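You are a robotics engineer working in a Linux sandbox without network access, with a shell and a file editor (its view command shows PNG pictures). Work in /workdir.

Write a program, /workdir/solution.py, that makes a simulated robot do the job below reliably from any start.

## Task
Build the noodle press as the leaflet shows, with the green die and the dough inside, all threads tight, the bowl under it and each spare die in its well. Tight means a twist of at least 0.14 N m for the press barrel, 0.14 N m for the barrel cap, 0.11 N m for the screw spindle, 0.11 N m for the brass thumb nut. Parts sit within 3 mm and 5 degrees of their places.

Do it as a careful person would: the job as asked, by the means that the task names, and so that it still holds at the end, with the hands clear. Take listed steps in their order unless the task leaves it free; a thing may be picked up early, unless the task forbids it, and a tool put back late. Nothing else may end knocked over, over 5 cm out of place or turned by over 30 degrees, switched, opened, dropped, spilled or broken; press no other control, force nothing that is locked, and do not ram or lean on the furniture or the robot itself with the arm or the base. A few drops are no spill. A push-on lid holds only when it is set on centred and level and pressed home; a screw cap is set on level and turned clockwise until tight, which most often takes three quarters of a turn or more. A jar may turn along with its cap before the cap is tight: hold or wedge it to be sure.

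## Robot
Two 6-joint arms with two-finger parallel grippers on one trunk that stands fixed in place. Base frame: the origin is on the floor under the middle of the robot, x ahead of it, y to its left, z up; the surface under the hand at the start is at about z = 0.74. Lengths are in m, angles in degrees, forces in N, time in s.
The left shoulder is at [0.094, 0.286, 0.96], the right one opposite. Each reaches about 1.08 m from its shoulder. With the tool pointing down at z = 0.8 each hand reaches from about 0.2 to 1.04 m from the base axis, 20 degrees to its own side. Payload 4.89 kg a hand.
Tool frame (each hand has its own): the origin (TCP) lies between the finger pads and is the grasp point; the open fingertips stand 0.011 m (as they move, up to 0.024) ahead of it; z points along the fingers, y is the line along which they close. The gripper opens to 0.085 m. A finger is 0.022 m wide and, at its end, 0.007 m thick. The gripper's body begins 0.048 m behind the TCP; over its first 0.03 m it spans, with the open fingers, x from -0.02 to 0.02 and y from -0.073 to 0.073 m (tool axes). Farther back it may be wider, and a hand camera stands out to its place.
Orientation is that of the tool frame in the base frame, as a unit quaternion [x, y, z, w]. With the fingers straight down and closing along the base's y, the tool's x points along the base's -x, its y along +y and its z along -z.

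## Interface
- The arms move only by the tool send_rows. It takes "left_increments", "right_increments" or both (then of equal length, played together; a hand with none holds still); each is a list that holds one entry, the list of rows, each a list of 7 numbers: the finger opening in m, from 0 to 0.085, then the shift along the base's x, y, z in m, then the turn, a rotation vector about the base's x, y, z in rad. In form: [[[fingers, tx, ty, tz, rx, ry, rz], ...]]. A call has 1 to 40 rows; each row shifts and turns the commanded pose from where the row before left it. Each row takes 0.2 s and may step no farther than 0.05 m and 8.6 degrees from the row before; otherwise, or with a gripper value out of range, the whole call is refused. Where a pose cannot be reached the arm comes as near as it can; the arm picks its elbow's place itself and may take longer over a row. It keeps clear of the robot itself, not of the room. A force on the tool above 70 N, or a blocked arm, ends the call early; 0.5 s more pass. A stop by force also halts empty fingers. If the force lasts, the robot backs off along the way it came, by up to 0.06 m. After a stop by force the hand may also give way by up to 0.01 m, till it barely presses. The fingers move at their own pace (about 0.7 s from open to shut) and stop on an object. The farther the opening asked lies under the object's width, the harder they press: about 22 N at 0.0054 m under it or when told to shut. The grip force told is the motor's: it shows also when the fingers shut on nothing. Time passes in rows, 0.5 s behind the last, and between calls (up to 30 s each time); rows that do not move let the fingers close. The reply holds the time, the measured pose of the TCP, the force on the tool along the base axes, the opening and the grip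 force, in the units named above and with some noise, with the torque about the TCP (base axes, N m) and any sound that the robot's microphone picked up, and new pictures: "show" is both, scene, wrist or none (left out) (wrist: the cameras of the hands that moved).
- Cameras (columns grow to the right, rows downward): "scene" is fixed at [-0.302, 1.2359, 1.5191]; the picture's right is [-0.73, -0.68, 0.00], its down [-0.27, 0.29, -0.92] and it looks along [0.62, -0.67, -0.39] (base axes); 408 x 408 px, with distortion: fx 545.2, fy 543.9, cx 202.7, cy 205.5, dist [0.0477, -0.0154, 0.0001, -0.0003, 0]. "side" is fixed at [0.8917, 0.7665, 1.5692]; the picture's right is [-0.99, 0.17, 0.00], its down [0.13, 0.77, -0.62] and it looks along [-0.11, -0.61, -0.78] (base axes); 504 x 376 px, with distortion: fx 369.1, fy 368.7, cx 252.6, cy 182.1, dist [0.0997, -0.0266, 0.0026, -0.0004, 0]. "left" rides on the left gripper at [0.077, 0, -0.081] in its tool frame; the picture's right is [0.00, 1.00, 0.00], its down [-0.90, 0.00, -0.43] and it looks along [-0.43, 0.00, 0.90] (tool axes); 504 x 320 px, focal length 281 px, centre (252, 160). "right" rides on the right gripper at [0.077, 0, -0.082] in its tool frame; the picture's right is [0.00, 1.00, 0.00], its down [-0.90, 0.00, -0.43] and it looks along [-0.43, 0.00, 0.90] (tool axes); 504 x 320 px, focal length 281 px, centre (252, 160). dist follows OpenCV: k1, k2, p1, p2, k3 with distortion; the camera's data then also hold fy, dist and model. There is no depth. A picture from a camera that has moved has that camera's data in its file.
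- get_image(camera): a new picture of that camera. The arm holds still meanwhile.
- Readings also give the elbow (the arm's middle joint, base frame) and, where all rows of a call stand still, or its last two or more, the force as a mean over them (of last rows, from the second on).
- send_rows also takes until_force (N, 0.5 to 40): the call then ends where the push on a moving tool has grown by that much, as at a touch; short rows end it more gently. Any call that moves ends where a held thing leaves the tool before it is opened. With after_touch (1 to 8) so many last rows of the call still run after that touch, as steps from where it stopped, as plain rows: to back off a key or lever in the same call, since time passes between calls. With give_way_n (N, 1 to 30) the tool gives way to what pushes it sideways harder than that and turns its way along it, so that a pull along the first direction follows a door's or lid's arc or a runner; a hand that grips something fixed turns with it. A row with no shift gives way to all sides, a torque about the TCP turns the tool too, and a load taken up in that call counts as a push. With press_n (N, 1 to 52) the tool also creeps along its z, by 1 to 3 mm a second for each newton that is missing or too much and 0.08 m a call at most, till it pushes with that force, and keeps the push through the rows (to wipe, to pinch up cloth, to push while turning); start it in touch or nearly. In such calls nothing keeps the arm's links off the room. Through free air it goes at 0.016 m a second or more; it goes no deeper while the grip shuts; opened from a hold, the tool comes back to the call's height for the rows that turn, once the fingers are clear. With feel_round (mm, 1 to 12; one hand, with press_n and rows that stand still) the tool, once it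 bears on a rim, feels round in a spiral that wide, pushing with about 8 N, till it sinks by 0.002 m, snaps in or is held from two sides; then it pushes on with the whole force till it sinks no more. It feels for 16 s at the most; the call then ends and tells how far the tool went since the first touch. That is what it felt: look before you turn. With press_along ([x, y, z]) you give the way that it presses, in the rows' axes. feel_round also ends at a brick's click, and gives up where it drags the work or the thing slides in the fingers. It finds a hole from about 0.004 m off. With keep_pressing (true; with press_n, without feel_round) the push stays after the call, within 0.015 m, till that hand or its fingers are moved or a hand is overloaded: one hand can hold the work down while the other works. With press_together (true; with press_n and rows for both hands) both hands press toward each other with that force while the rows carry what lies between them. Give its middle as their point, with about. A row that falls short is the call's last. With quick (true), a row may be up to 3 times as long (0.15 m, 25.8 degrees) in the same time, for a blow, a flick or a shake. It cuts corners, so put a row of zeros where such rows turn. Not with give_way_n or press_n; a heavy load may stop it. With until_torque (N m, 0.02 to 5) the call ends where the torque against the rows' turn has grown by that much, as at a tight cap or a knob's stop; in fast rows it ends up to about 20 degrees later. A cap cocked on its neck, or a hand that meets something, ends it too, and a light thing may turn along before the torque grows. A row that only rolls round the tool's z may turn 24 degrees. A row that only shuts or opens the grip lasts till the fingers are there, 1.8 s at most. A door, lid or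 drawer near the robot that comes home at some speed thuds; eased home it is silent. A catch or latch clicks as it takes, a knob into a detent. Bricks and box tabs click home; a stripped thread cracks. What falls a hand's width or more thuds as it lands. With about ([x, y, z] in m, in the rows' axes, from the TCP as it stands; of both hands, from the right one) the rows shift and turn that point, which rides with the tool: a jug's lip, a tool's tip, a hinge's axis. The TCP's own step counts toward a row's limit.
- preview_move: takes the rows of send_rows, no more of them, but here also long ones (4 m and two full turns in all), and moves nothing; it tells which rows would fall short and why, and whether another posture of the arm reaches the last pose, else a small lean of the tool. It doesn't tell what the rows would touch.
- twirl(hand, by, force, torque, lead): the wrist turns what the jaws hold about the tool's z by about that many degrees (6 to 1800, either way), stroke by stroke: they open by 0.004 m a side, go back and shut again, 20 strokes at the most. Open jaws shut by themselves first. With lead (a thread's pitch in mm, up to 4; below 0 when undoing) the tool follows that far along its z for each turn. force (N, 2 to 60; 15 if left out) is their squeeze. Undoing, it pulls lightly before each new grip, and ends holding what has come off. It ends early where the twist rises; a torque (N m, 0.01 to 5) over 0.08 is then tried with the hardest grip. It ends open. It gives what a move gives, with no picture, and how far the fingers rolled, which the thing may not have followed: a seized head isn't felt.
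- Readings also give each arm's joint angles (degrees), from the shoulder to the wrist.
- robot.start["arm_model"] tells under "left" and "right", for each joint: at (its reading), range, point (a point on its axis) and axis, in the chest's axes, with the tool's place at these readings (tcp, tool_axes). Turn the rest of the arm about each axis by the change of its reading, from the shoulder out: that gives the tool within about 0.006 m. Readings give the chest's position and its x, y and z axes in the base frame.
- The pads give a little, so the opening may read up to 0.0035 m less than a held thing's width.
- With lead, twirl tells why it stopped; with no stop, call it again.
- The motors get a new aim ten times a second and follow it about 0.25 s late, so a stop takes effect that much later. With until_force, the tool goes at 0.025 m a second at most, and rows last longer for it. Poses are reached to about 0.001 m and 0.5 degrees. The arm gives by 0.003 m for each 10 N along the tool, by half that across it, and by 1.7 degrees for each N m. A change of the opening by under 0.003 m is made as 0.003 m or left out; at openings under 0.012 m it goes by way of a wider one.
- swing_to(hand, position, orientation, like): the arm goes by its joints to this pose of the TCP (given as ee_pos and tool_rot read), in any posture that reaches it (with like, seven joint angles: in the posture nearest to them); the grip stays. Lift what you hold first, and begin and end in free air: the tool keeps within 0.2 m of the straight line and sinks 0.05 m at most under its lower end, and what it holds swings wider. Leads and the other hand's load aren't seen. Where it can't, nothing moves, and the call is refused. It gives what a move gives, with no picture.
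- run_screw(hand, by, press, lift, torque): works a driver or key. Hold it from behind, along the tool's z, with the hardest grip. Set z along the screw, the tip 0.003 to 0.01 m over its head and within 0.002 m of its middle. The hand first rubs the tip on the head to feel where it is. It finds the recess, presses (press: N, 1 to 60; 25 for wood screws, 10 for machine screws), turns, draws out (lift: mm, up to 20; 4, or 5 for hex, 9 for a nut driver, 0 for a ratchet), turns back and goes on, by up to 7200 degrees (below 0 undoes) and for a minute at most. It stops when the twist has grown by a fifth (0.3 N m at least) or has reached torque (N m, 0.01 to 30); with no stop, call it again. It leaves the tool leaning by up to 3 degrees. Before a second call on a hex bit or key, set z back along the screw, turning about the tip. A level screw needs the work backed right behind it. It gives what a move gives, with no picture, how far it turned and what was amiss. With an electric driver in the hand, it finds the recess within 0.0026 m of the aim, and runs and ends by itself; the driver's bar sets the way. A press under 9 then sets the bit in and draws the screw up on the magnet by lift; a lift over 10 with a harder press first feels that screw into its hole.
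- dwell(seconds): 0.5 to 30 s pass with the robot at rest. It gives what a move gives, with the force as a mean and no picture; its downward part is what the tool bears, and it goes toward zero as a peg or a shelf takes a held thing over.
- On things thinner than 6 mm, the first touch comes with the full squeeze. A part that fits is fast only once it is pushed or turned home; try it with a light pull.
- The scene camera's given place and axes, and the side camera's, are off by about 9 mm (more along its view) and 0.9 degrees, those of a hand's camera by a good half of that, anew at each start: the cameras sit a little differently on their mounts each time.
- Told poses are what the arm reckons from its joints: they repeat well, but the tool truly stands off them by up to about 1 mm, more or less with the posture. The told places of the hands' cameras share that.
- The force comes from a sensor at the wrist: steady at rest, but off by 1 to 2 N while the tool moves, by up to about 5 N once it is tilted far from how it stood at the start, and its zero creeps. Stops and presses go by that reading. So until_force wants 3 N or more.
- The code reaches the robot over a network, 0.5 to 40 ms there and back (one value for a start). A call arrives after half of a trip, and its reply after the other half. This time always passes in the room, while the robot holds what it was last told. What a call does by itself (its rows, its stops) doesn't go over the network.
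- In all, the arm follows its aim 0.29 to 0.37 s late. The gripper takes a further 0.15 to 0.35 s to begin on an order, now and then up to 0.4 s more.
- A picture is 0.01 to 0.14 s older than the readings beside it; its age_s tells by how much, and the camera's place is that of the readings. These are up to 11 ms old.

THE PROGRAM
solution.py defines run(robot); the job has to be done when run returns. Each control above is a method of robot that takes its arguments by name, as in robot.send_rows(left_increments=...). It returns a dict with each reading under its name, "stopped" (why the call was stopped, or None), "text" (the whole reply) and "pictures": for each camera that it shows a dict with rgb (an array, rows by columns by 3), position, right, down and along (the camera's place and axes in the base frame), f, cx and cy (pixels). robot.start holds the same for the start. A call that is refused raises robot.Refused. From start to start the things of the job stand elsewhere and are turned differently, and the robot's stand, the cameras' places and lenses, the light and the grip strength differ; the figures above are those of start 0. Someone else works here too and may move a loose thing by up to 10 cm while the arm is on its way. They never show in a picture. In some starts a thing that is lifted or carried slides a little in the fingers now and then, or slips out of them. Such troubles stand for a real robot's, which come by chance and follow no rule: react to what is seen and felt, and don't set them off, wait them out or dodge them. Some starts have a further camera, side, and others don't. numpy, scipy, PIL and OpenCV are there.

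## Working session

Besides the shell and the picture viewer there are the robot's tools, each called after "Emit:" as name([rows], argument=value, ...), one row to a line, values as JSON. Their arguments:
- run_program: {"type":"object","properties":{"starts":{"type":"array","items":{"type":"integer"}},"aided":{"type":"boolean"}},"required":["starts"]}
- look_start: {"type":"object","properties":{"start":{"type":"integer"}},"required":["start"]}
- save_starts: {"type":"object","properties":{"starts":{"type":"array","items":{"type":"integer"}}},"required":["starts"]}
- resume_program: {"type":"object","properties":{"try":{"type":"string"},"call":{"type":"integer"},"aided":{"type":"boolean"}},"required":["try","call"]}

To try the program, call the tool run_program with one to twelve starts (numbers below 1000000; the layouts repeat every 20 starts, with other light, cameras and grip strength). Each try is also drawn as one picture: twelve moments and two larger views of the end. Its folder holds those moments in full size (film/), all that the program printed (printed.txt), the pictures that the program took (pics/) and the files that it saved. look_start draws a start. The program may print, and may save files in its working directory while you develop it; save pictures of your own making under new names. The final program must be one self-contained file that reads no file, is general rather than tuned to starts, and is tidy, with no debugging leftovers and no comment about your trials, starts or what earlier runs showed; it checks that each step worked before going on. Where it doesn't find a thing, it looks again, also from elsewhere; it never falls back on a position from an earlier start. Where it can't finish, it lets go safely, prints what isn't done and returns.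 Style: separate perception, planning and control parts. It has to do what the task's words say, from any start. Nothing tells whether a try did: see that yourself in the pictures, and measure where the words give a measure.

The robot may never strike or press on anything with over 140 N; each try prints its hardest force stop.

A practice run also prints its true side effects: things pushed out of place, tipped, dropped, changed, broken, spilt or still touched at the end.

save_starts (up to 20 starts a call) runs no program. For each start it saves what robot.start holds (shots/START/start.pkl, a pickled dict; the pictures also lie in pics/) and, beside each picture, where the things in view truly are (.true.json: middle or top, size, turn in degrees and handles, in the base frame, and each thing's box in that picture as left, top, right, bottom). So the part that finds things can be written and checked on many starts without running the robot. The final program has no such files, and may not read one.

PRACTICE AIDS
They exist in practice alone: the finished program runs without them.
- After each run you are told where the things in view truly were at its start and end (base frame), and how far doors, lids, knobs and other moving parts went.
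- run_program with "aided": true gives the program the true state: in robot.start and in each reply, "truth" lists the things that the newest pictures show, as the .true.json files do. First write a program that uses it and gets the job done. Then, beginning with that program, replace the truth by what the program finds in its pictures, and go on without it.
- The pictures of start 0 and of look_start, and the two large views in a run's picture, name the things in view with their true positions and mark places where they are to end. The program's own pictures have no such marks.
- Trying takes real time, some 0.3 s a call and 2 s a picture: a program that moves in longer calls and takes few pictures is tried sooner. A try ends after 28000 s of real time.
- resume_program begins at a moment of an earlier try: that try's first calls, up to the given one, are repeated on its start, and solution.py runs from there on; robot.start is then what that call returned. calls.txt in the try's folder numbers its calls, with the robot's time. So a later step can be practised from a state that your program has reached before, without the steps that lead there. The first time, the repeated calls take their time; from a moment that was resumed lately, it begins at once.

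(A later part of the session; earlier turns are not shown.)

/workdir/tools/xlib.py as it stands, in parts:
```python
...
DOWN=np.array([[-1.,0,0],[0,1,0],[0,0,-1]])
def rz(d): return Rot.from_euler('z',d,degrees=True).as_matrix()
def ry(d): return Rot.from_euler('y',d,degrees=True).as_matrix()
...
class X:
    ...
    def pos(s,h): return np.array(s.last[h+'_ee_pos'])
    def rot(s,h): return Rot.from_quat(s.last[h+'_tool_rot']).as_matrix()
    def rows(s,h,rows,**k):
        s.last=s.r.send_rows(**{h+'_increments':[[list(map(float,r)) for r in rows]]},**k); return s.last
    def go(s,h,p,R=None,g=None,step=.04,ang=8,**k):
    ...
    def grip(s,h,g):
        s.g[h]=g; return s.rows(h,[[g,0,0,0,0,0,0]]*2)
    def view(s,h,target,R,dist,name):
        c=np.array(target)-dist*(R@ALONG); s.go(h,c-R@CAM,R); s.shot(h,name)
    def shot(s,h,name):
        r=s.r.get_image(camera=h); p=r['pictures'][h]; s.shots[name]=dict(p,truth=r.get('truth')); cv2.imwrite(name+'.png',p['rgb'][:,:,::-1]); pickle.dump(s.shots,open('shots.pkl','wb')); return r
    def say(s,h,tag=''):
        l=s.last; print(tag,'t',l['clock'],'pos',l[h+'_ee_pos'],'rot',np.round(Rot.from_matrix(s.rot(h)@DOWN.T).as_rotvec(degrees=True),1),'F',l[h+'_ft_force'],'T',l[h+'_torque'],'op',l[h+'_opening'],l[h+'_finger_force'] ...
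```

Emit:
run_program(starts=[10], aided=true)

```text
start 10: the program ran to its end; ended at 133 s after 102 calls; force stops 0; side effects: none; picture: runs/004_start10/film.png
truly, at the start (base frame, m): noodle press stand middle [0.694, 0.009, 0.79], turned -98.0 degrees; enamel bowl middle [0.448, 0.287, 0.762], turned 17.0 degrees; green noodle die middle [0.336, -0.277, 0.746], turned -178.0 degrees; white noodle die middle [0.538, -0.059, 0.746], turned -110.0 degrees; orange noodle die middle [0.678, -0.322, 0.746], turned 68.0 degrees; blue noodle die middle [0.405, -0.068, 0.746], turned 162.0 degrees; rice dough middle [0.64, 0.426, 0.761], turned -7.0 degrees; brass piston middle [0.508, 0.132, 0.754], turned 145.0 degrees; red hand wheel middle [0.531, -0.412, 0.746], turned 104.0 degrees; press barrel middle [0.613, 0.25, 0.767], turned 17.0 degrees; barrel cap middle [0.728, 0.215, 0.754], turned -61.0 degrees; screw spindle middle [0.532, 0.004, 0.752], turned 157.0 degrees; brass thumb nut middle [0.409, 0.071, 0.749], turned -80.0 degrees; spindle holder middle [0.535, -0.19, 0.755], turned -90.0 degrees; green saucer middle [0.67, 0.35, 0.743], turned -90.0 degrees; leaflet middle [0.944, -0.24, 0.873], turned -87.0 degrees
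truly, at the end (base frame, m): noodle press stand middle [0.694, 0.009, 0.79], turned -98.0 degrees; enamel bowl middle [0.448, 0.287, 0.762], turned 17.0 degrees; green noodle die middle [0.336, -0.277, 0.746], turned -178.0 degrees; white noodle die middle [0.538, -0.059, 0.746], turned -110.0 degrees; orange noodle die middle [0.678, -0.322, 0.746], turned 68.0 degrees; blue noodle die middle [0.405, -0.068, 0.746], turned 162.0 degrees; rice dough middle [0.687, 0.447, 0.761], turned -7.0 degrees; brass piston middle [0.508, 0.132, 0.754], turned 145.0 degrees; red hand wheel middle [0.531, -0.412, 0.746], turned 104.0 degrees; press barrel middle [0.613, 0.25, 0.767], turned 17.0 degrees; barrel cap middle [0.728, 0.215, 0.754], turned -61.0 degrees; screw spindle middle [0.532, 0.004, 0.752], turned 157.0 degrees; brass thumb nut middle [0.409, 0.071, 0.749], turned -80.0 degrees; spindle holder middle [0.535, -0.19, 0.755], turned -90.0 degrees; leaflet middle [0.944, -0.24, 0.873], turned -87.0 degrees; green saucer middle [0.67, 0.35, 0.743], turned -90.0 degrees
 -35.   -0.1] F [-1.7, 0.9, 2.6] T [-0.12, 0.03, -0.05] op 0.0852 0.1 stop None
bowl_side t 46.8 pos [0.4488, 0.3334, 0.8264] rot [-27.6 -27.4 -86.8] F [0.2, 0.5, -0.5] T [-0.13, 0.02, 0.0] op 0.0852 0.1 stop None
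bowl_top t 52.7 pos [0.4821, 0.286, 0.8341] rot [-0.1 25.5 -0.1] F [1.6, -1.2, -0.3] T [0.16, 0.24, -0.09] op 0.0852 0.0 stop None
piston_side t 58.0 pos [0.4999, 0.1415, 0.8015] rot [-15.4 -32.9 -48.2] F [-1.2, 0.6, 1.3] T [-0.02, -0.08, 0.07] op 0.0852 0.0 stop None
nut_side t 62.1 pos [0.4068, 0.0776, 0.7911] rot [-24.6 -34.7 -67.1] F [0.0, 0.4, 0.4] T [-0.04, 0.01, 0.01] op 0.0852 0.1 stop None
stand_left t 66.8 pos [0.7089, 0.1152, 0.8984] rot [-20.9 -18.7 -95.9] F [0.5, -0.4, 0.0] T [0.04, 0.06, -0.02] op 0.0852 0.1 stop None
stand_top t 75.8 pos [0.7265, 0.0046, 0.9544] rot [ 1.7 25.1 -8. ] F [0.0, 1.3, 0.6] T [-0.13, -0.04, 0.06] op 0.0852 0.0 stop None
collar_top t 78.9 pos [0.7342, 0.0403, 0.8688] rot [ 1.5 25.  -7.9] F [0.3, 1.6, 0.6] T [-0.18, 0.0, 0.08] op 0.0852 0.1 stop None
collar_side t 83.1 pos [0.6922, 0.0464, 0.8824] rot [ -2.4 -30.1  -8. ] F [1.9, -1.3, 0.6] T [0.11, 0.3, 0.09] op 0.0852 0.0 stop None
stand_front t 86.6 pos [0.5941, 0.0603, 0.8723] rot [ -3.  -39.9  -7.4] F [3.0, -2.4, 0.9] T [0.22, 0.41, 0.22] op 0.0852 0.0 stop None
wells_top t 91.7 pos [0.7131, -0.0947, 0.8288] rot [ 1.6 25.  -8. ] F [0.5, 1.2, 0.6] T [-0.13, 0.02, 0.07] op 0.0852 0.1 stop None
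wells_side t 97.5 pos [0.6748, -0.1326, 0.8451] rot [ 14.6 -16.3  80.9] F [1.9, -1.4, 1.3] T [0.11, 0.25, 0.1] op 0.0852 0.1 stop None
spindle_top t 103.2 pos [0.5673, 0.0039, 0.7861] rot [ 0.1 25.1 -0.3] F [-0.2, 1.7, 0.3] T [-0.19, -0.06, 0.08] op 0.0852 0.0 stop None
spindle_side t 108.7 pos [0.5376, 0.0167, 0.7917] rot [ 6.  -9.  66.6] F [1.0, -0.8, 0.9] T [0.08, 0.13, 0.03] op 0.0852 0.0 stop None
holder_top t 114.2 pos [0.5693, -0.19, 0.7983] rot [ 0.1 25.3  0.1] F [-0.5, 1.5, 0.8] T [-0.15, -0.11, 0.08] op 0.0852 0.2 stop None
holder_side t 118.9 pos [0.5224, -0.1899, 0.8196] rot [  0.  -25.1   0.3] F [2.1, -1.4, 0.8] T [0.14, 0.31, 0.11] op 0.0852 0.1 stop None
wheel_top t 123.8 pos [0.5659, -0.4123, 0.7842] rot [ 0. 25.  0.] F [-0.6, 1.6, 0.8] T [-0.17, -0.14, 0.08] op 0.0852 0.0 stop None
wheel_side t 128.6 pos [0.5143, -0.4113, 0.8035] rot [  0.  -29.8   0. ] F [2.7, -2.2, 1.3] T [0.23, 0.42, 0.18] op 0.0852 0.0 stop None
die_side t 133.3 pos [0.6701, -0.3228, 0.7944] rot [  0.2 -30.2  -0.1] F [2.7, -2.0, 0.8] T [0.21, 0.38, 0.17] op 0.0852 0.1 stop None
```

```bash
cd /workdir; cat > tools/mont.py <<'E'
import cv2,numpy as np,sys
def mont(files,out,cols=3,scale=1.3,rot=True,crop=None,label=True):
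    ims=[]
    for f in files:
        im=cv2.imread(f)
        if crop: im=im[crop[1]:crop[3],crop[0]:crop[2]]
        if rot: im=im[::-1,::-1]
        im=cv2.resize(im,None,fx=scale,fy=scale,interpolation=cv2.INTER_CUBIC)
        if label: cv2.putText(im,f.split('/')[-1][:-4],(4,im.shape[0]-6),0,.55,(255,0,255),2)
        ims.append(im)
    H=max(i.shape[0] for i in ims);W=max(i.shape[1] for i in ims)
    ims=[cv2.copyMakeBorder(i,0,H-i.shape[0],0,W-i.shape[1],0) for i in ims]
    while len(ims)%cols: ims.append(np.zeros_like(ims[0]))
    cv2.imwrite(out,np.vstack([np.hstack(ims[i:i+cols]) for i in range(0,len(ims),cols)]))
E
python3 - <<'E'
import sys; sys.path.insert(0,'tools')
from mont import *
d='runs/004_start10/'
mont([d+n+'.png' for n in 'barrel_top barrel_side barrel_end barrel_end2 cap_top cap_side bowl_side bowl_top piston_side nut_side dough_side die_side'.split()],'view/a.png',4,1.8,crop=(122,50,382,270))
mont([d+n+'.png' for n in 'stand_left stand_top collar_top collar_side stand_front wells_top'.split()],'view/b.png',3,1.3)
mont([d+n+'.png' for n in 'spindle_top spindle_side holder_top holder_side wheel_top wheel_side'.split()],'view/c.png',3,2.3,crop=(122,50,382,270))
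E
```

```text
(no output)
```

View /workdir/view/a.png

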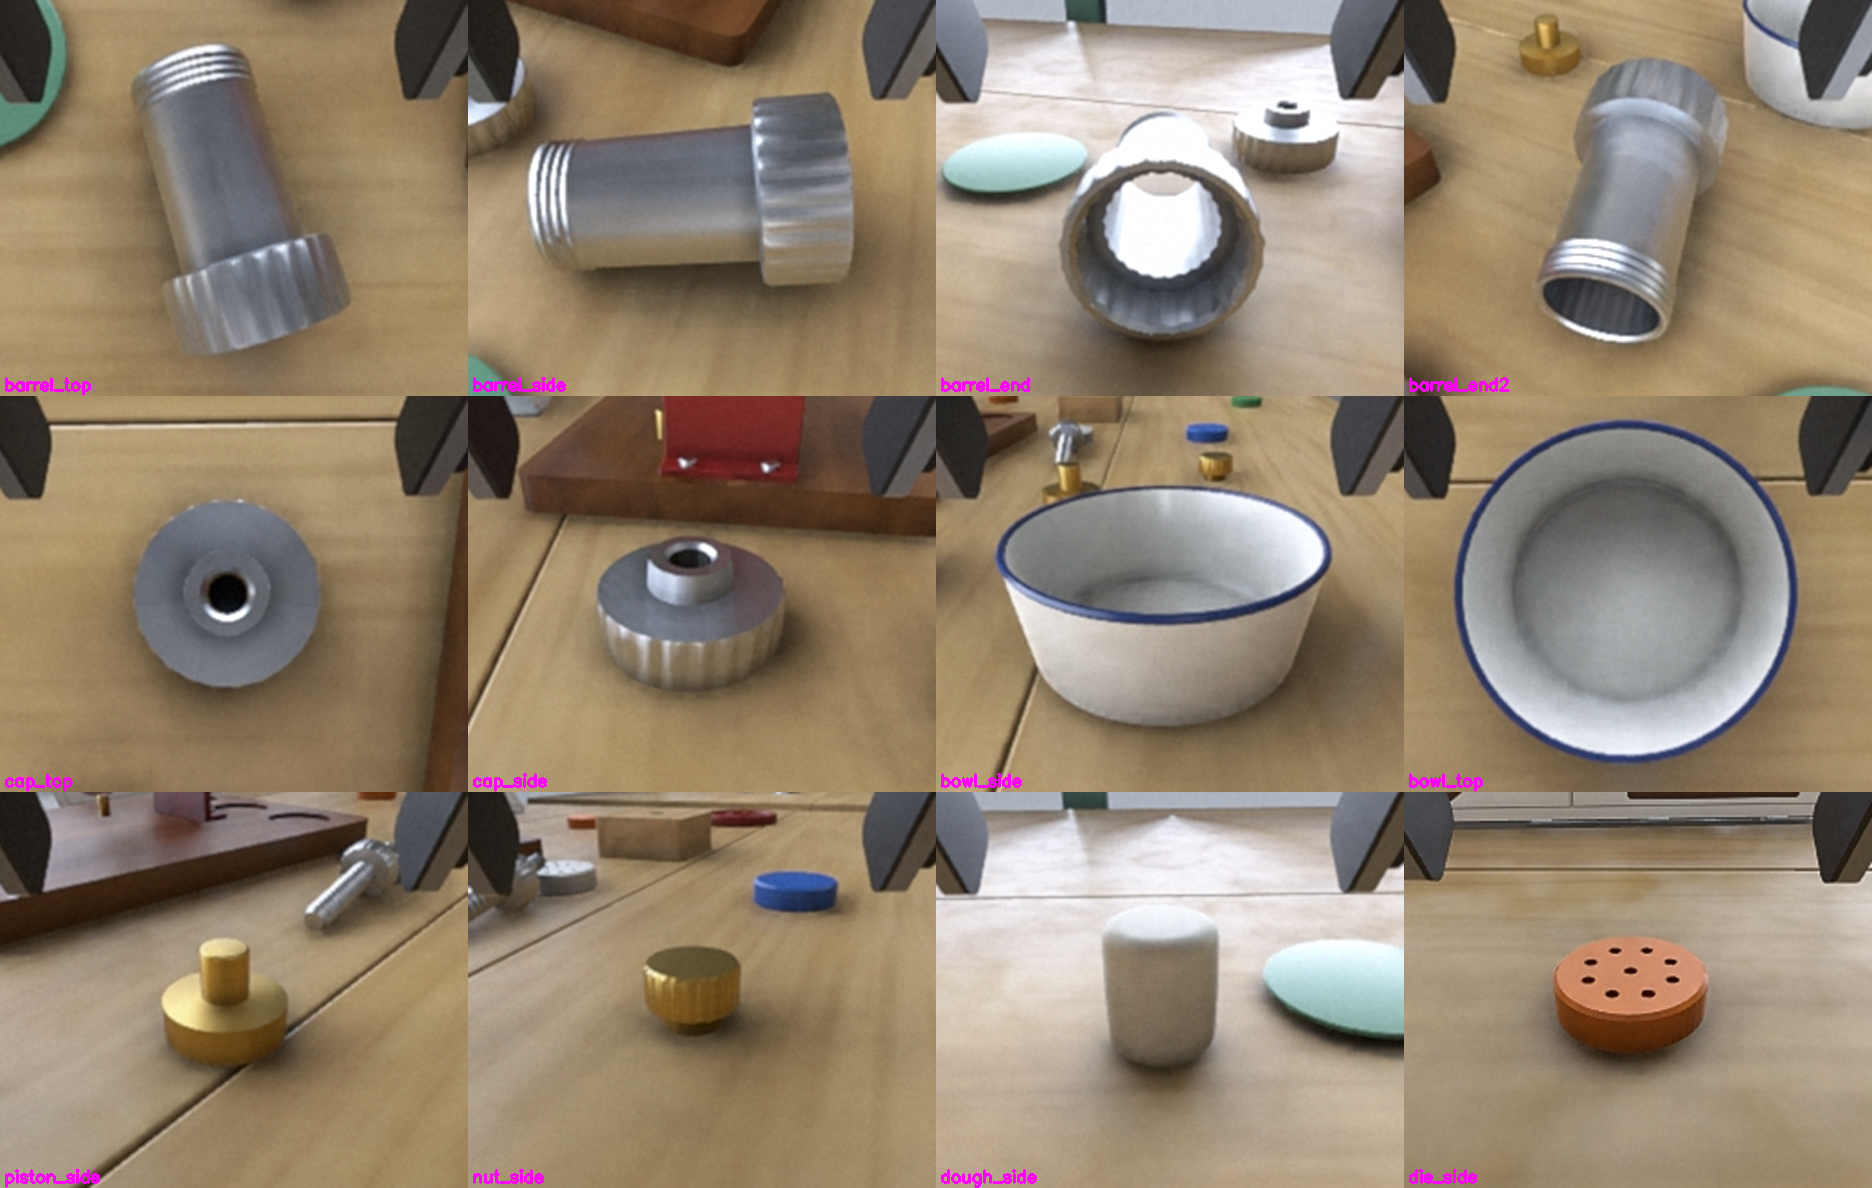

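View /workdir/view/b.png

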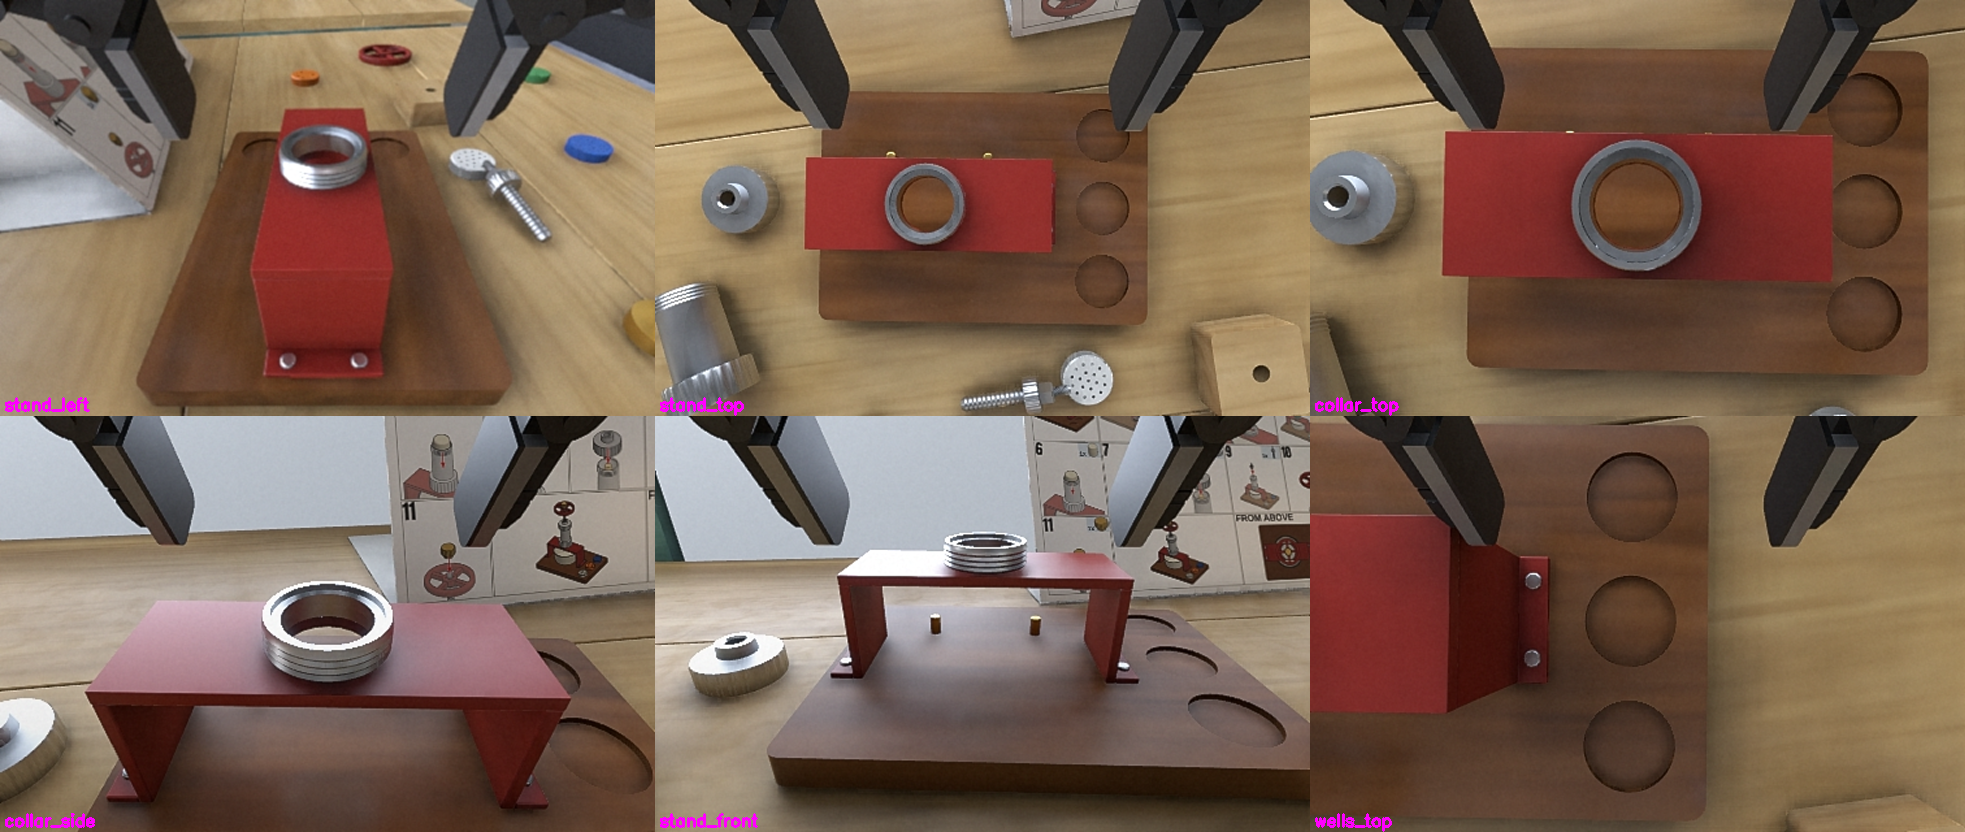

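View /workdir/view/c.png

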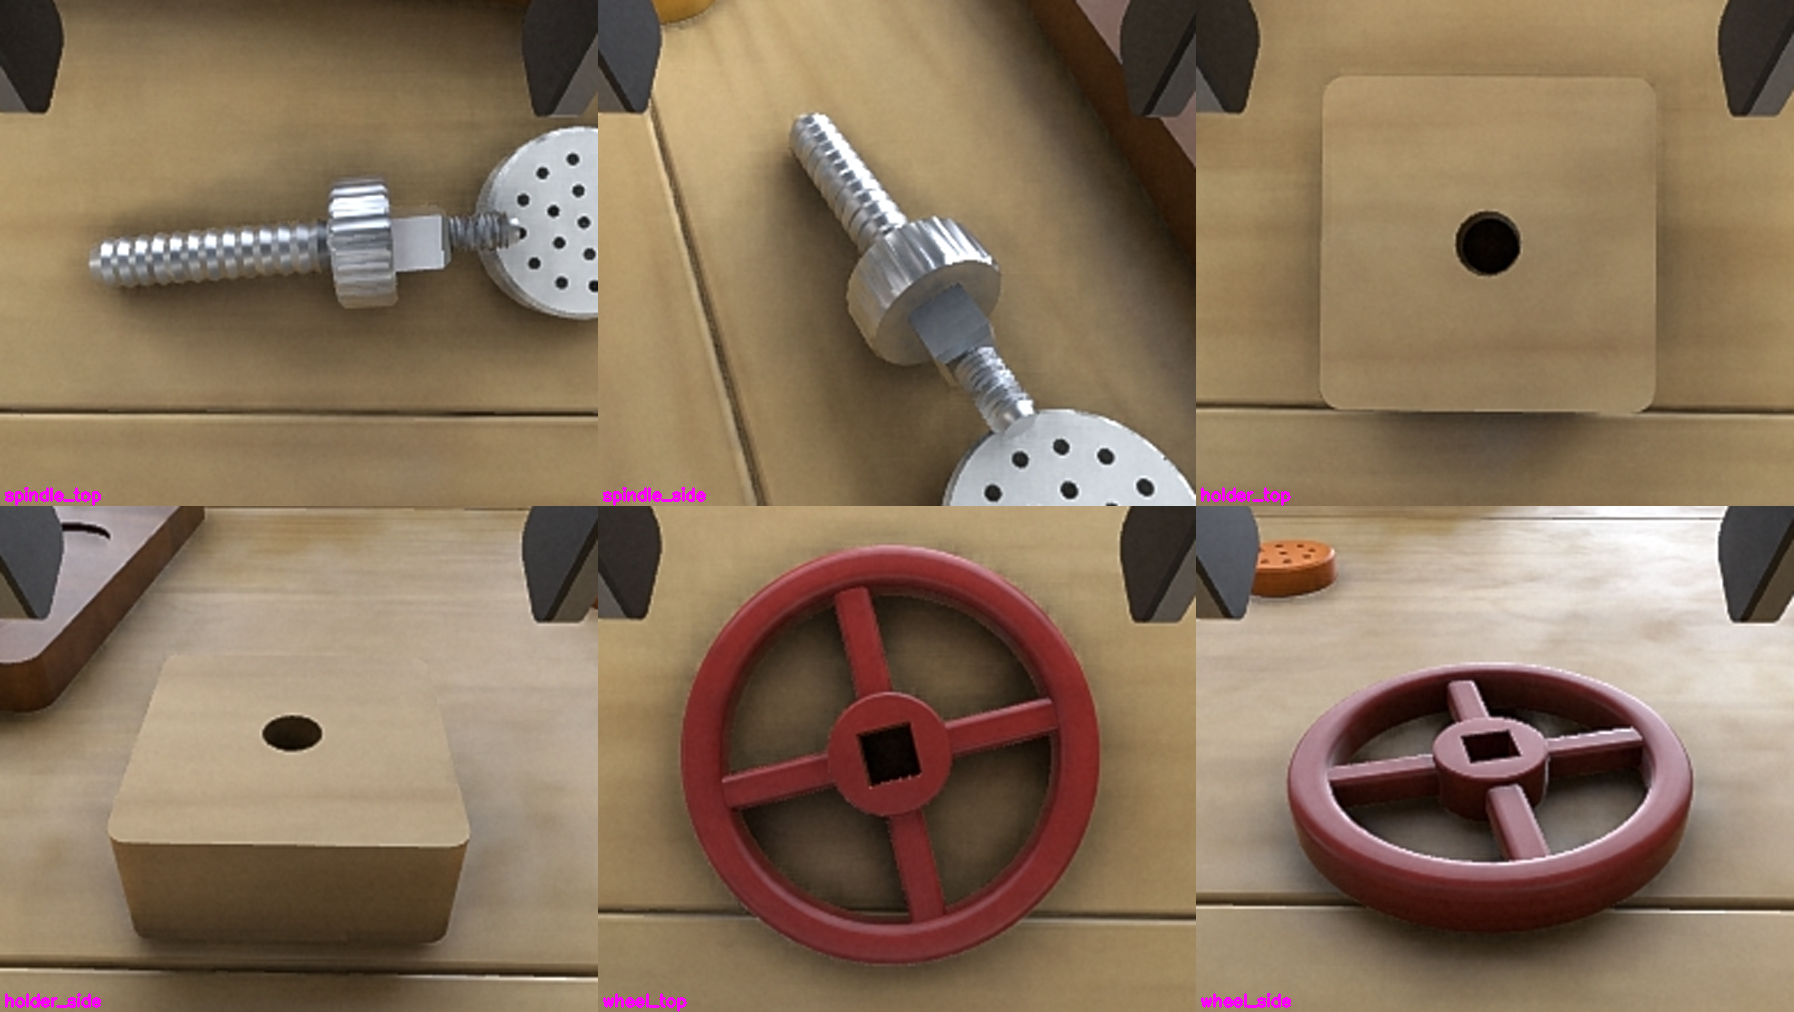

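```bash
cd /workdir; cat tools/xlib.py > solution.py; cat >> solution.py <<'E'
def run(robot):
    x=X(robot); h='left'
    x.go(h,[.45,.50,.90],DOWN); x.say(h,'go')
    for i in range(2): x.rows(h,[[.085,0,0,0,0,0,0]]); x.say(h,'zero')
    x.last=robot.dwell(seconds=1); x.say(h,'dwell')
    for d in (.0002,.0002,.0002,-.0002,-.0002,.0005,-.0005,.001,-.001):
        x.rows(h,[[.085,d,0,0,0,0,0]]); x.say(h,f'dx {d}')
    for d in (.003,.003,-.003):
        x.rows(h,[[.085,0,0,0,d,0,0]]); print(d,x.last['left_tool_rot'],x.last['left_ee_pos'],x.last['left_joint angles'])
    for g in (0,.026,.042,.058,.085):
        x.go(h,[.45,.50,.775],DOWN,g=g); x.grip(h,g)
        x.rows(h,[[g,0,0,-.001,0,0,0]]*30,until_force=3); x.say(h,f'touch {g}')
        if g==0: print(x.last['text'])
        x.last=robot.dwell(seconds=.5); x.say(h,'  dwell')
        x.rows(h,[[g,0,0,0,0,0,0]]); x.say(h,'  zero')
        x.rows(h,[[g,0,0,.001,0,0,0]]); x.say(h,'  up1')
    x.go(h,[.45,.5,1.0]); x.go(h,[.55,.12,1.0],rz(90)@DOWN)
    R=rz(90)@ry(-64.5)@DOWN
    x.go('right',[.55,-.3,1.05],rz(90)@DOWN)
    x.view('right',[.55,.12,1.06],R,.30,'grip85')
    for g in (.058,.042,.014,0):
        x.grip(h,g);x.grip(h,g); x.shot('right',f'grip{int(g*1000)}'); x.shot('left',f'own{int(g*1000)}'); x.say(h)
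    x.go(h,[.55,.12,1.0],DOWN); x.shot('right','gripside'); x.say(h); x.say('right')
E
```

```text
(no output)
```

Emit:
run_program(starts=[10])

```text
start 10: the program ran to its end; ended at 85 s after 69 calls; force stops 0; side effects: none; picture: runs/005_start10/film.png
truly, at the start (base frame, m): noodle press stand middle [0.694, 0.009, 0.79], turned -98.0 degrees; enamel bowl middle [0.448, 0.287, 0.762], turned 17.0 degrees; green noodle die middle [0.336, -0.277, 0.746], turned -178.0 degrees; white noodle die middle [0.538, -0.059, 0.746], turned -110.0 degrees; orange noodle die middle [0.678, -0.322, 0.746], turned 68.0 degrees; blue noodle die middle [0.405, -0.068, 0.746], turned 162.0 degrees; rice dough middle [0.64, 0.426, 0.761], turned -7.0 degrees; brass piston middle [0.508, 0.132, 0.754], turned 145.0 degrees; red hand wheel middle [0.531, -0.412, 0.746], turned 104.0 degrees; press barrel middle [0.613, 0.25, 0.767], turned 17.0 degrees; barrel cap middle [0.728, 0.215, 0.754], turned -61.0 degrees; screw spindle middle [0.532, 0.004, 0.752], turned 157.0 degrees; brass thumb nut middle [0.409, 0.071, 0.749], turned -80.0 degrees; spindle holder middle [0.535, -0.19, 0.755], turned -90.0 degrees; green saucer middle [0.67, 0.35, 0.743], turned -90.0 degrees; leaflet middle [0.944, -0.24, 0.873], turned -87.0 degrees
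truly, at the end (base frame, m): noodle press stand middle [0.694, 0.009, 0.79], turned -98.0 degrees; enamel bowl middle [0.448, 0.287, 0.762], turned 17.0 degrees; green noodle die middle [0.336, -0.277, 0.746], turned -178.0 degrees; white noodle die middle [0.538, -0.059, 0.746], turned -110.0 degrees; orange noodle die middle [0.678, -0.322, 0.746], turned 68.0 degrees; blue noodle die middle [0.405, -0.068, 0.746], turned 162.0 degrees; rice dough middle [0.64, 0.426, 0.761], turned -7.0 degrees; brass piston middle [0.508, 0.132, 0.754], turned 145.0 degrees; red hand wheel middle [0.531, -0.412, 0.746], turned 104.0 degrees; press barrel middle [0.613, 0.25, 0.767], turned 17.0 degrees; barrel cap middle [0.728, 0.215, 0.754], turned -61.0 degrees; screw spindle middle [0.532, 0.004, 0.752], turned 157.0 degrees; brass thumb nut middle [0.409, 0.071, 0.749], turned -80.0 degrees; spindle holder middle [0.535, -0.19, 0.755], turned -90.0 degrees; green saucer middle [0.67, 0.35, 0.743], turned -90.0 degrees
; the commanded pose now lies on the row's line, as far along as the tool got
  dwell t 39.2 pos [0.4495, 0.5, 0.7623] rot [0.  0.3 0. ] F [0.0, -0.2, 0.2] T [0.02, 0.0, 0.01] op 0.042 0.1 stop None
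  zero t 40.0 pos [0.4495, 0.5, 0.7623] rot [0.  0.3 0. ] F [0.2, -0.4, 0.4] T [0.05, 0.03, 0.01] op 0.042 0.1 stop None
  up1 t 40.8 pos [0.4497, 0.5, 0.7631] rot [0.  0.3 0. ] F [0.4, -0.3, 0.4] T [0.05, 0.04, 0.01] op 0.042 0.1 stop None
touch 0.058 t 47.3 pos [0.4501, 0.4999, 0.7595] rot [-0.3 -0.1  0. ] F [-0.1, 0.0, 0.7] T [-0.01, -0.02, 0.01] op 0.0581 0.0 stop stopped in row 18 (left hand): the force on the tool changed by as much as was asked; the commanded pose now lies on the row's line, as far along as the tool got
  dwell t 48.3 pos [0.4501, 0.5, 0.7596] rot [-0.3 -0.1  0. ] F [-0.1, 0.0, 0.8] T [0.01, -0.02, 0.0] op 0.0581 0.0 stop None
  zero t 49.1 pos [0.4501, 0.5, 0.7596] rot [-0.3 -0.1  0. ] F [-0.1, 0.3, 0.8] T [-0.04, -0.01, 0.01] op 0.0581 0.1 stop None
  up1 t 50.0 pos [0.45, 0.5001, 0.7606] rot [-0.3 -0.1  0. ] F [-0.2, 0.1, 0.4] T [-0.02, -0.02, 0.01] op 0.0581 0.0 stop None
touch 0.085 t 58.2 pos [0.4502, 0.5001, 0.751] rot [0.2 0.  0. ] F [-0.3, -0.3, 1.0] T [0.05, -0.05, 0.01] op 0.0847 0.1 stop stopped in row 26 (left hand): the force on the tool changed by as much as was asked; the commanded pose now lies on the row's line, as far along as the tool got
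  dwell t 59.2 pos [0.4502, 0.5001, 0.751] rot [0.2 0.  0. ] F [-0.1, 0.0, 1.1] T [0.0, -0.01, 0.01] op 0.0847 0.1 stop None
  zero t 60.0 pos [0.4502, 0.5001, 0.751] rot [0.2 0.  0. ] F [-0.2, -0.2, 0.9] T [0.03, -0.02, 0.0] op 0.0847 0.2 stop None
  up1 t 60.8 pos [0.4503, 0.5001, 0.752] rot [0.2 0.  0. ] F [-0.4, -0.3, 0.4] T [0.06, -0.06, -0.02] op 0.0847 0.1 stop None
 t 74.1 pos [0.5509, 0.1192, 0.9998] rot [-0.1  0.1 90. ] F [0.3, -0.1, 0.2] T [0.0, 0.04, 0.0] op 0.0581 0.0 stop None
 t 76.6 pos [0.5509, 0.1192, 0.9997] rot [-0.1  0.1 90. ] F [0.4, 0.0, 0.1] T [-0.01, 0.05, 0.0] op 0.042 0.2 stop None
 t 79.3 pos [0.5509, 0.1191, 0.9998] rot [-0.1  0.1 90. ] F [0.3, -0.2, 0.1] T [0.03, 0.04, 0.0] op 0.0139 0.0 stop None
 t 82.0 pos [0.5509, 0.1192, 0.9998] rot [-0.1  0.1 90. ] F [0.6, -0.3, 0.1] T [0.04, 0.08, 0.0] op 0.0 32.8 stop None
 t 85.1 pos [0.5497, 0.1208, 1.0002] rot [-0.2  0.1 -0.3] F [0.0, -0.3, 0.5] T [0.04, 0.0, 0.0] op 0.0 32.9 stop None
 t 85.1 pos [0.5496, -0.0734, 1.095] rot [ 49.8 -50.1  79.6] F [5.4, -5.1, 3.1] T [-0.09, 0.34, 0.73] op 0.0852 0.0 stop None
```

```bash
cd /workdir; cat runs/005_start10/printed.txt | cut -c1-170 | head -48
```

```text
go t 2.2 pos [0.4494, 0.5004, 0.9004] rot [-0.1  0.   0. ] F [0.6, 0.3, 1.2] T [-0.04, 0.07, -0.01] op 0.0852 0.1 stop None
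zero t 3.0 pos [0.4496, 0.5001, 0.9006] rot [0. 0. 0.] F [0.6, -0.2, 0.8] T [0.02, 0.08, -0.02] op 0.0852 0.1 stop None
zero t 3.8 pos [0.4496, 0.5001, 0.9006] rot [0. 0. 0.] F [0.6, 0.0, 1.0] T [0.0, 0.08, -0.01] op 0.0852 0.0 stop None
dwell t 5.3 pos [0.4496, 0.5001, 0.9006] rot [0. 0. 0.] F [0.5, -0.1, 1.0] T [0.01, 0.07, -0.01] op 0.0852 0.1 stop None
dx 0.0002 t 6.2 pos [0.4496, 0.5001, 0.9006] rot [0. 0. 0.] F [0.6, -0.3, 1.0] T [0.05, 0.08, -0.01] op 0.0852 0.0 stop None
dx 0.0002 t 7.0 pos [0.4496, 0.5001, 0.9006] rot [0. 0. 0.] F [0.7, -0.4, 1.0] T [0.05, 0.09, -0.01] op 0.0852 0.1 stop None
dx 0.0002 t 7.8 pos [0.4505, 0.4994, 0.9007] rot [0. 0. 0.] F [0.2, 0.0, 0.8] T [0.01, 0.03, 0.0] op 0.0852 0.1 stop None
dx -0.0002 t 8.6 pos [0.4504, 0.4993, 0.9006] rot [0. 0. 0.] F [0.3, -0.1, 0.9] T [0.01, 0.04, 0.01] op 0.0852 0.1 stop None
dx -0.0002 t 9.4 pos [0.4504, 0.4993, 0.9006] rot [0. 0. 0.] F [0.4, 0.0, 0.6] T [0.0, 0.06, 0.0] op 0.0852 0.1 stop None
dx 0.0005 t 10.2 pos [0.4504, 0.4993, 0.9006] rot [0. 0. 0.] F [0.3, 0.1, 0.7] T [0.0, 0.03, 0.0] op 0.0852 0.1 stop None
dx -0.0005 t 11.0 pos [0.4504, 0.4993, 0.9006] rot [0. 0. 0.] F [0.5, -0.1, 0.6] T [0.02, 0.06, -0.01] op 0.0852 0.0 stop None
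dx 0.001 t 11.8 pos [0.4504, 0.4993, 0.9006] rot [0. 0. 0.] F [0.1, 0.1, 0.8] T [-0.01, 0.02, 0.01] op 0.0852 0.0 stop None
dx -0.001 t 12.7 pos [0.4504, 0.4993, 0.9006] rot [0. 0. 0.] F [0.4, -0.2, 0.6] T [0.03, 0.06, 0.01] op 0.0852 0.0 stop None
0.003 [0.0, 1.0, 0.0, 0.0] [0.4496, 0.5001, 0.9005] [-31.3, -4.7, 0.0, 132.6, 127.9, 90.0, -31.3]
0.003 [0.0, 1.0, 0.0, 0.0] [0.4496, 0.5001, 0.9006] [-31.3, -4.7, 0.0, 132.6, 127.9, 90.0, -31.3]
-0.003 [0.0, 1.0, 0.0, 0.0] [0.4496, 0.5001, 0.9005] [-31.3, -4.7, 0.0, 132.6, 127.9, 90.0, -31.3]
touch 0 t 21.2 pos [0.4496, 0.4997, 0.7637] rot [0.  0.2 0. ] F [-0.1, 0.1, 0.9] T [0.0, -0.03, 0.02] op 0.0 32.2 stop stopped in row 13 (left hand): the force on the too
clock: 21.2
left_ee_pos: [0.4496, 0.4997, 0.7637]
left_tool_rot: [0.0, 1.0, 0.0, -0.002]
left_ft_force: [-0.1, 0.1, 0.9]
left_torque: [0.0, -0.03, 0.02]
left_opening: 0.0
left_finger_force: 32.2
left_joint angles: [-31.1, 16.7, 0.0, 140.3, 156.8, 90.2, -31.1]
left_elbow: [0.168, 0.4768, 1.3669]
right_ee_pos: [0.5752, -0.1487, 1.0685]
right_tool_rot: [0.0, 1.0, 0.0, 0.0]
right_ft_force: [0.4, 0.0, 0.2]
right_torque: [-0.01, 0.06, -0.01]
right_opening: 0.0852
right_finger_force: 0.2
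right_joint angles: [14.5, 10.9, 0.0, 88.9, 99.7, 90.0, 14.4]
right_elbow: [0.1361, -0.3929, 1.377]
left joints allow a turn about the tool's z of: [140.0, -200.0]
chest position: [0.0, -0.0002, 0.9598]
chest axes: [[1.0, 0.0, 0.0], [0.0, 1.0, 0.0], [0.0, 0.0, 1.0]]
stopped in row 13 (left hand): the force on the tool changed by as much as was asked; the commanded pose now lies on the row's line, as far along as the tool got
  dwell t 22.2 pos [0.4496, 0.4997, 0.7638] rot [0.1 0.2 0. ] F [0.0, 0.2, 0.9] T [-0.02, -0.01, 0.02] op 0.0 32.4 stop None
  zero t 23.1 pos [0.4496, 0.4997, 0.7638] rot [0.1 0.2 0. ] F [-0.1, -0.2, 1.0] T [0.04, -0.02, 0.02] op 0.0 32.0 stop None
  up1 t 23.9 pos [0.4496, 0.4997, 0.7647] rot [0.1 0.2 0. ] F [-0.6, -0.2, 0.4] T [0.04, -0.1, 0.01] op 0.0 32.5 stop None
touch 0.026 t 29.5 pos [0.4509, 0.5001, 0.7639] rot [ 0.1 -0.3  0. ] F [0.1, 0.1, 1.7] T [-0.01, 0.0, 0.0] op 0.0259 0.1 stop stopped in row 13 (left hand): the force on 
  dwell t 30.5 pos [0.4509, 0.5001, 0.7639] rot [ 0.1 -0.3  0. ] F [-0.1, 0.2, 1.5] T [-0.02, -0.01, 0.0] op 0.0259 0.1 stop None
  zero t 31.3 pos [0.4509, 0.5001, 0.7639] rot [ 0.1 -0.3  0. ] F [0.1, -0.1, 1.6] T [0.03, 0.02, 0.01] op 0.0259 0.2 stop None
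  up1 t 32.2 pos [0.4509, 0.5002, 0.7648] rot [ 0.1 -0.3  0. ] F [0.0, -0.2, 0.9] T [0.01, -0.01, 0.01] op 0.0259 0.0 stop None
touch 0.042 t 38.2 pos [0.4495, 0.5, 0.7623] rot [0.  0.3 0. ] F [0.0, -0.4, -0.1] T [0.05, 0.01, 0.01] op 0.042 0.1 stop stopped in row 15 (left hand): the force on the 
  dwell t 39.2 pos [0.4495, 0.5, 0.7623] rot [0.  0.3 0. ] F [0.0, -0.2, 0.2] T [0.02, 0.0, 0.01] op 0.042 0.1 stop None
  zero t 40.0 pos [0.4495, 0.5, 0.7623] rot [0.  0.3 0. ] F [0.2, -0.4, 0.4] T [0.05, 0.03, 0.01] op 0.042 0.1 stop None
```

```bash
cd /workdir; cat tools/xlib.py > solution.py; cat >> solution.py <<'E'
def run(robot):
    x=X(robot); h='left'
    rng=np.random.default_rng(0); log=[]
    x.go(h,[.6,.40,.90],DOWN)
    cur=np.zeros(6)
    def to(t,tag,up=.006):
        nonlocal cur
        d=t-cur; cur=t.copy()
        rows=[[.085,d[0],d[1],d[2]+up,*d[3:]],[.085,0,0,-up,0,0,0],[.085,0,0,0,0,0,0]] if up else [[.085,*d],[.085,0,0,0,0,0,0]]
        x.rows(h,rows); log.append((tag,t.copy(),x.pos(h),Rot.from_matrix(x.rot(h)@DOWN.T).as_rotvec(),x.last['left_joint angles']))
    for i in range(25): to(np.array([i*.0002,0,0,0,0,0]),'x')
    for i in range(60): to(np.r_[rng.uniform(-.002,.002,3),0,0,0],'rand')
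    for i in range(20): to(np.array([0,0,0,i*.0015,0,0]),'rx')
    for i in range(20): to(np.array([i*.0003,0,0,0,0,0]),'x_small',0)
    pickle.dump(log,open('log.pkl','wb'))
E
python3 - <<'E'
import sys; sys.path.insert(0,'tools')
from mont import *
d='runs/005_start10/'
mont([d+n+'.png' for n in 'grip85 grip42 grip0 gripside own42 own0'.split()],'view/a.png',3,1.3)
E
```

```text
(no output)
```

Emit:
run_program(starts=[10])

```text
start 10: the program ran to its end; ended at 150 s after 126 calls; force stops 0; side effects: none; picture: runs/006_start10/film.png
truly, at the start (base frame, m): noodle press stand middle [0.694, 0.009, 0.79], turned -98.0 degrees; enamel bowl middle [0.448, 0.287, 0.762], turned 17.0 degrees; green noodle die middle [0.336, -0.277, 0.746], turned -178.0 degrees; white noodle die middle [0.538, -0.059, 0.746], turned -110.0 degrees; orange noodle die middle [0.678, -0.322, 0.746], turned 68.0 degrees; blue noodle die middle [0.405, -0.068, 0.746], turned 162.0 degrees; rice dough middle [0.64, 0.426, 0.761], turned -7.0 degrees; brass piston middle [0.508, 0.132, 0.754], turned 145.0 degrees; red hand wheel middle [0.531, -0.412, 0.746], turned 104.0 degrees; press barrel middle [0.613, 0.25, 0.767], turned 17.0 degrees; barrel cap middle [0.728, 0.215, 0.754], turned -61.0 degrees; screw spindle middle [0.532, 0.004, 0.752], turned 157.0 degrees; brass thumb nut middle [0.409, 0.071, 0.749], turned -80.0 degrees; spindle holder middle [0.535, -0.19, 0.755], turned -90.0 degrees; green saucer middle [0.67, 0.35, 0.743], turned -90.0 degrees; leaflet middle [0.944, -0.24, 0.873], turned -87.0 degrees
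truly, at the end (base frame, m): noodle press stand middle [0.694, 0.009, 0.79], turned -98.0 degrees; enamel bowl middle [0.448, 0.287, 0.762], turned 17.0 degrees; green noodle die middle [0.336, -0.277, 0.746], turned -178.0 degrees; white noodle die middle [0.538, -0.059, 0.746], turned -110.0 degrees; orange noodle die middle [0.678, -0.322, 0.746], turned 68.0 degrees; blue noodle die middle [0.405, -0.068, 0.746], turned 162.0 degrees; rice dough middle [0.64, 0.426, 0.761], turned -7.0 degrees; brass piston middle [0.508, 0.132, 0.754], turned 145.0 degrees; red hand wheel middle [0.531, -0.412, 0.746], turned 104.0 degrees; press barrel middle [0.613, 0.25, 0.767], turned 17.0 degrees; barrel cap middle [0.728, 0.215, 0.754], turned -61.0 degrees; screw spindle middle [0.532, 0.004, 0.752], turned 157.0 degrees; brass thumb nut middle [0.409, 0.071, 0.749], turned -80.0 degrees; green saucer middle [0.67, 0.35, 0.743], turned -90.0 degrees; spindle holder middle [0.535, -0.19, 0.755], turned -90.0 degrees; leaflet middle [0.944, -0.24, 0.873], turned -87.0 degrees
```

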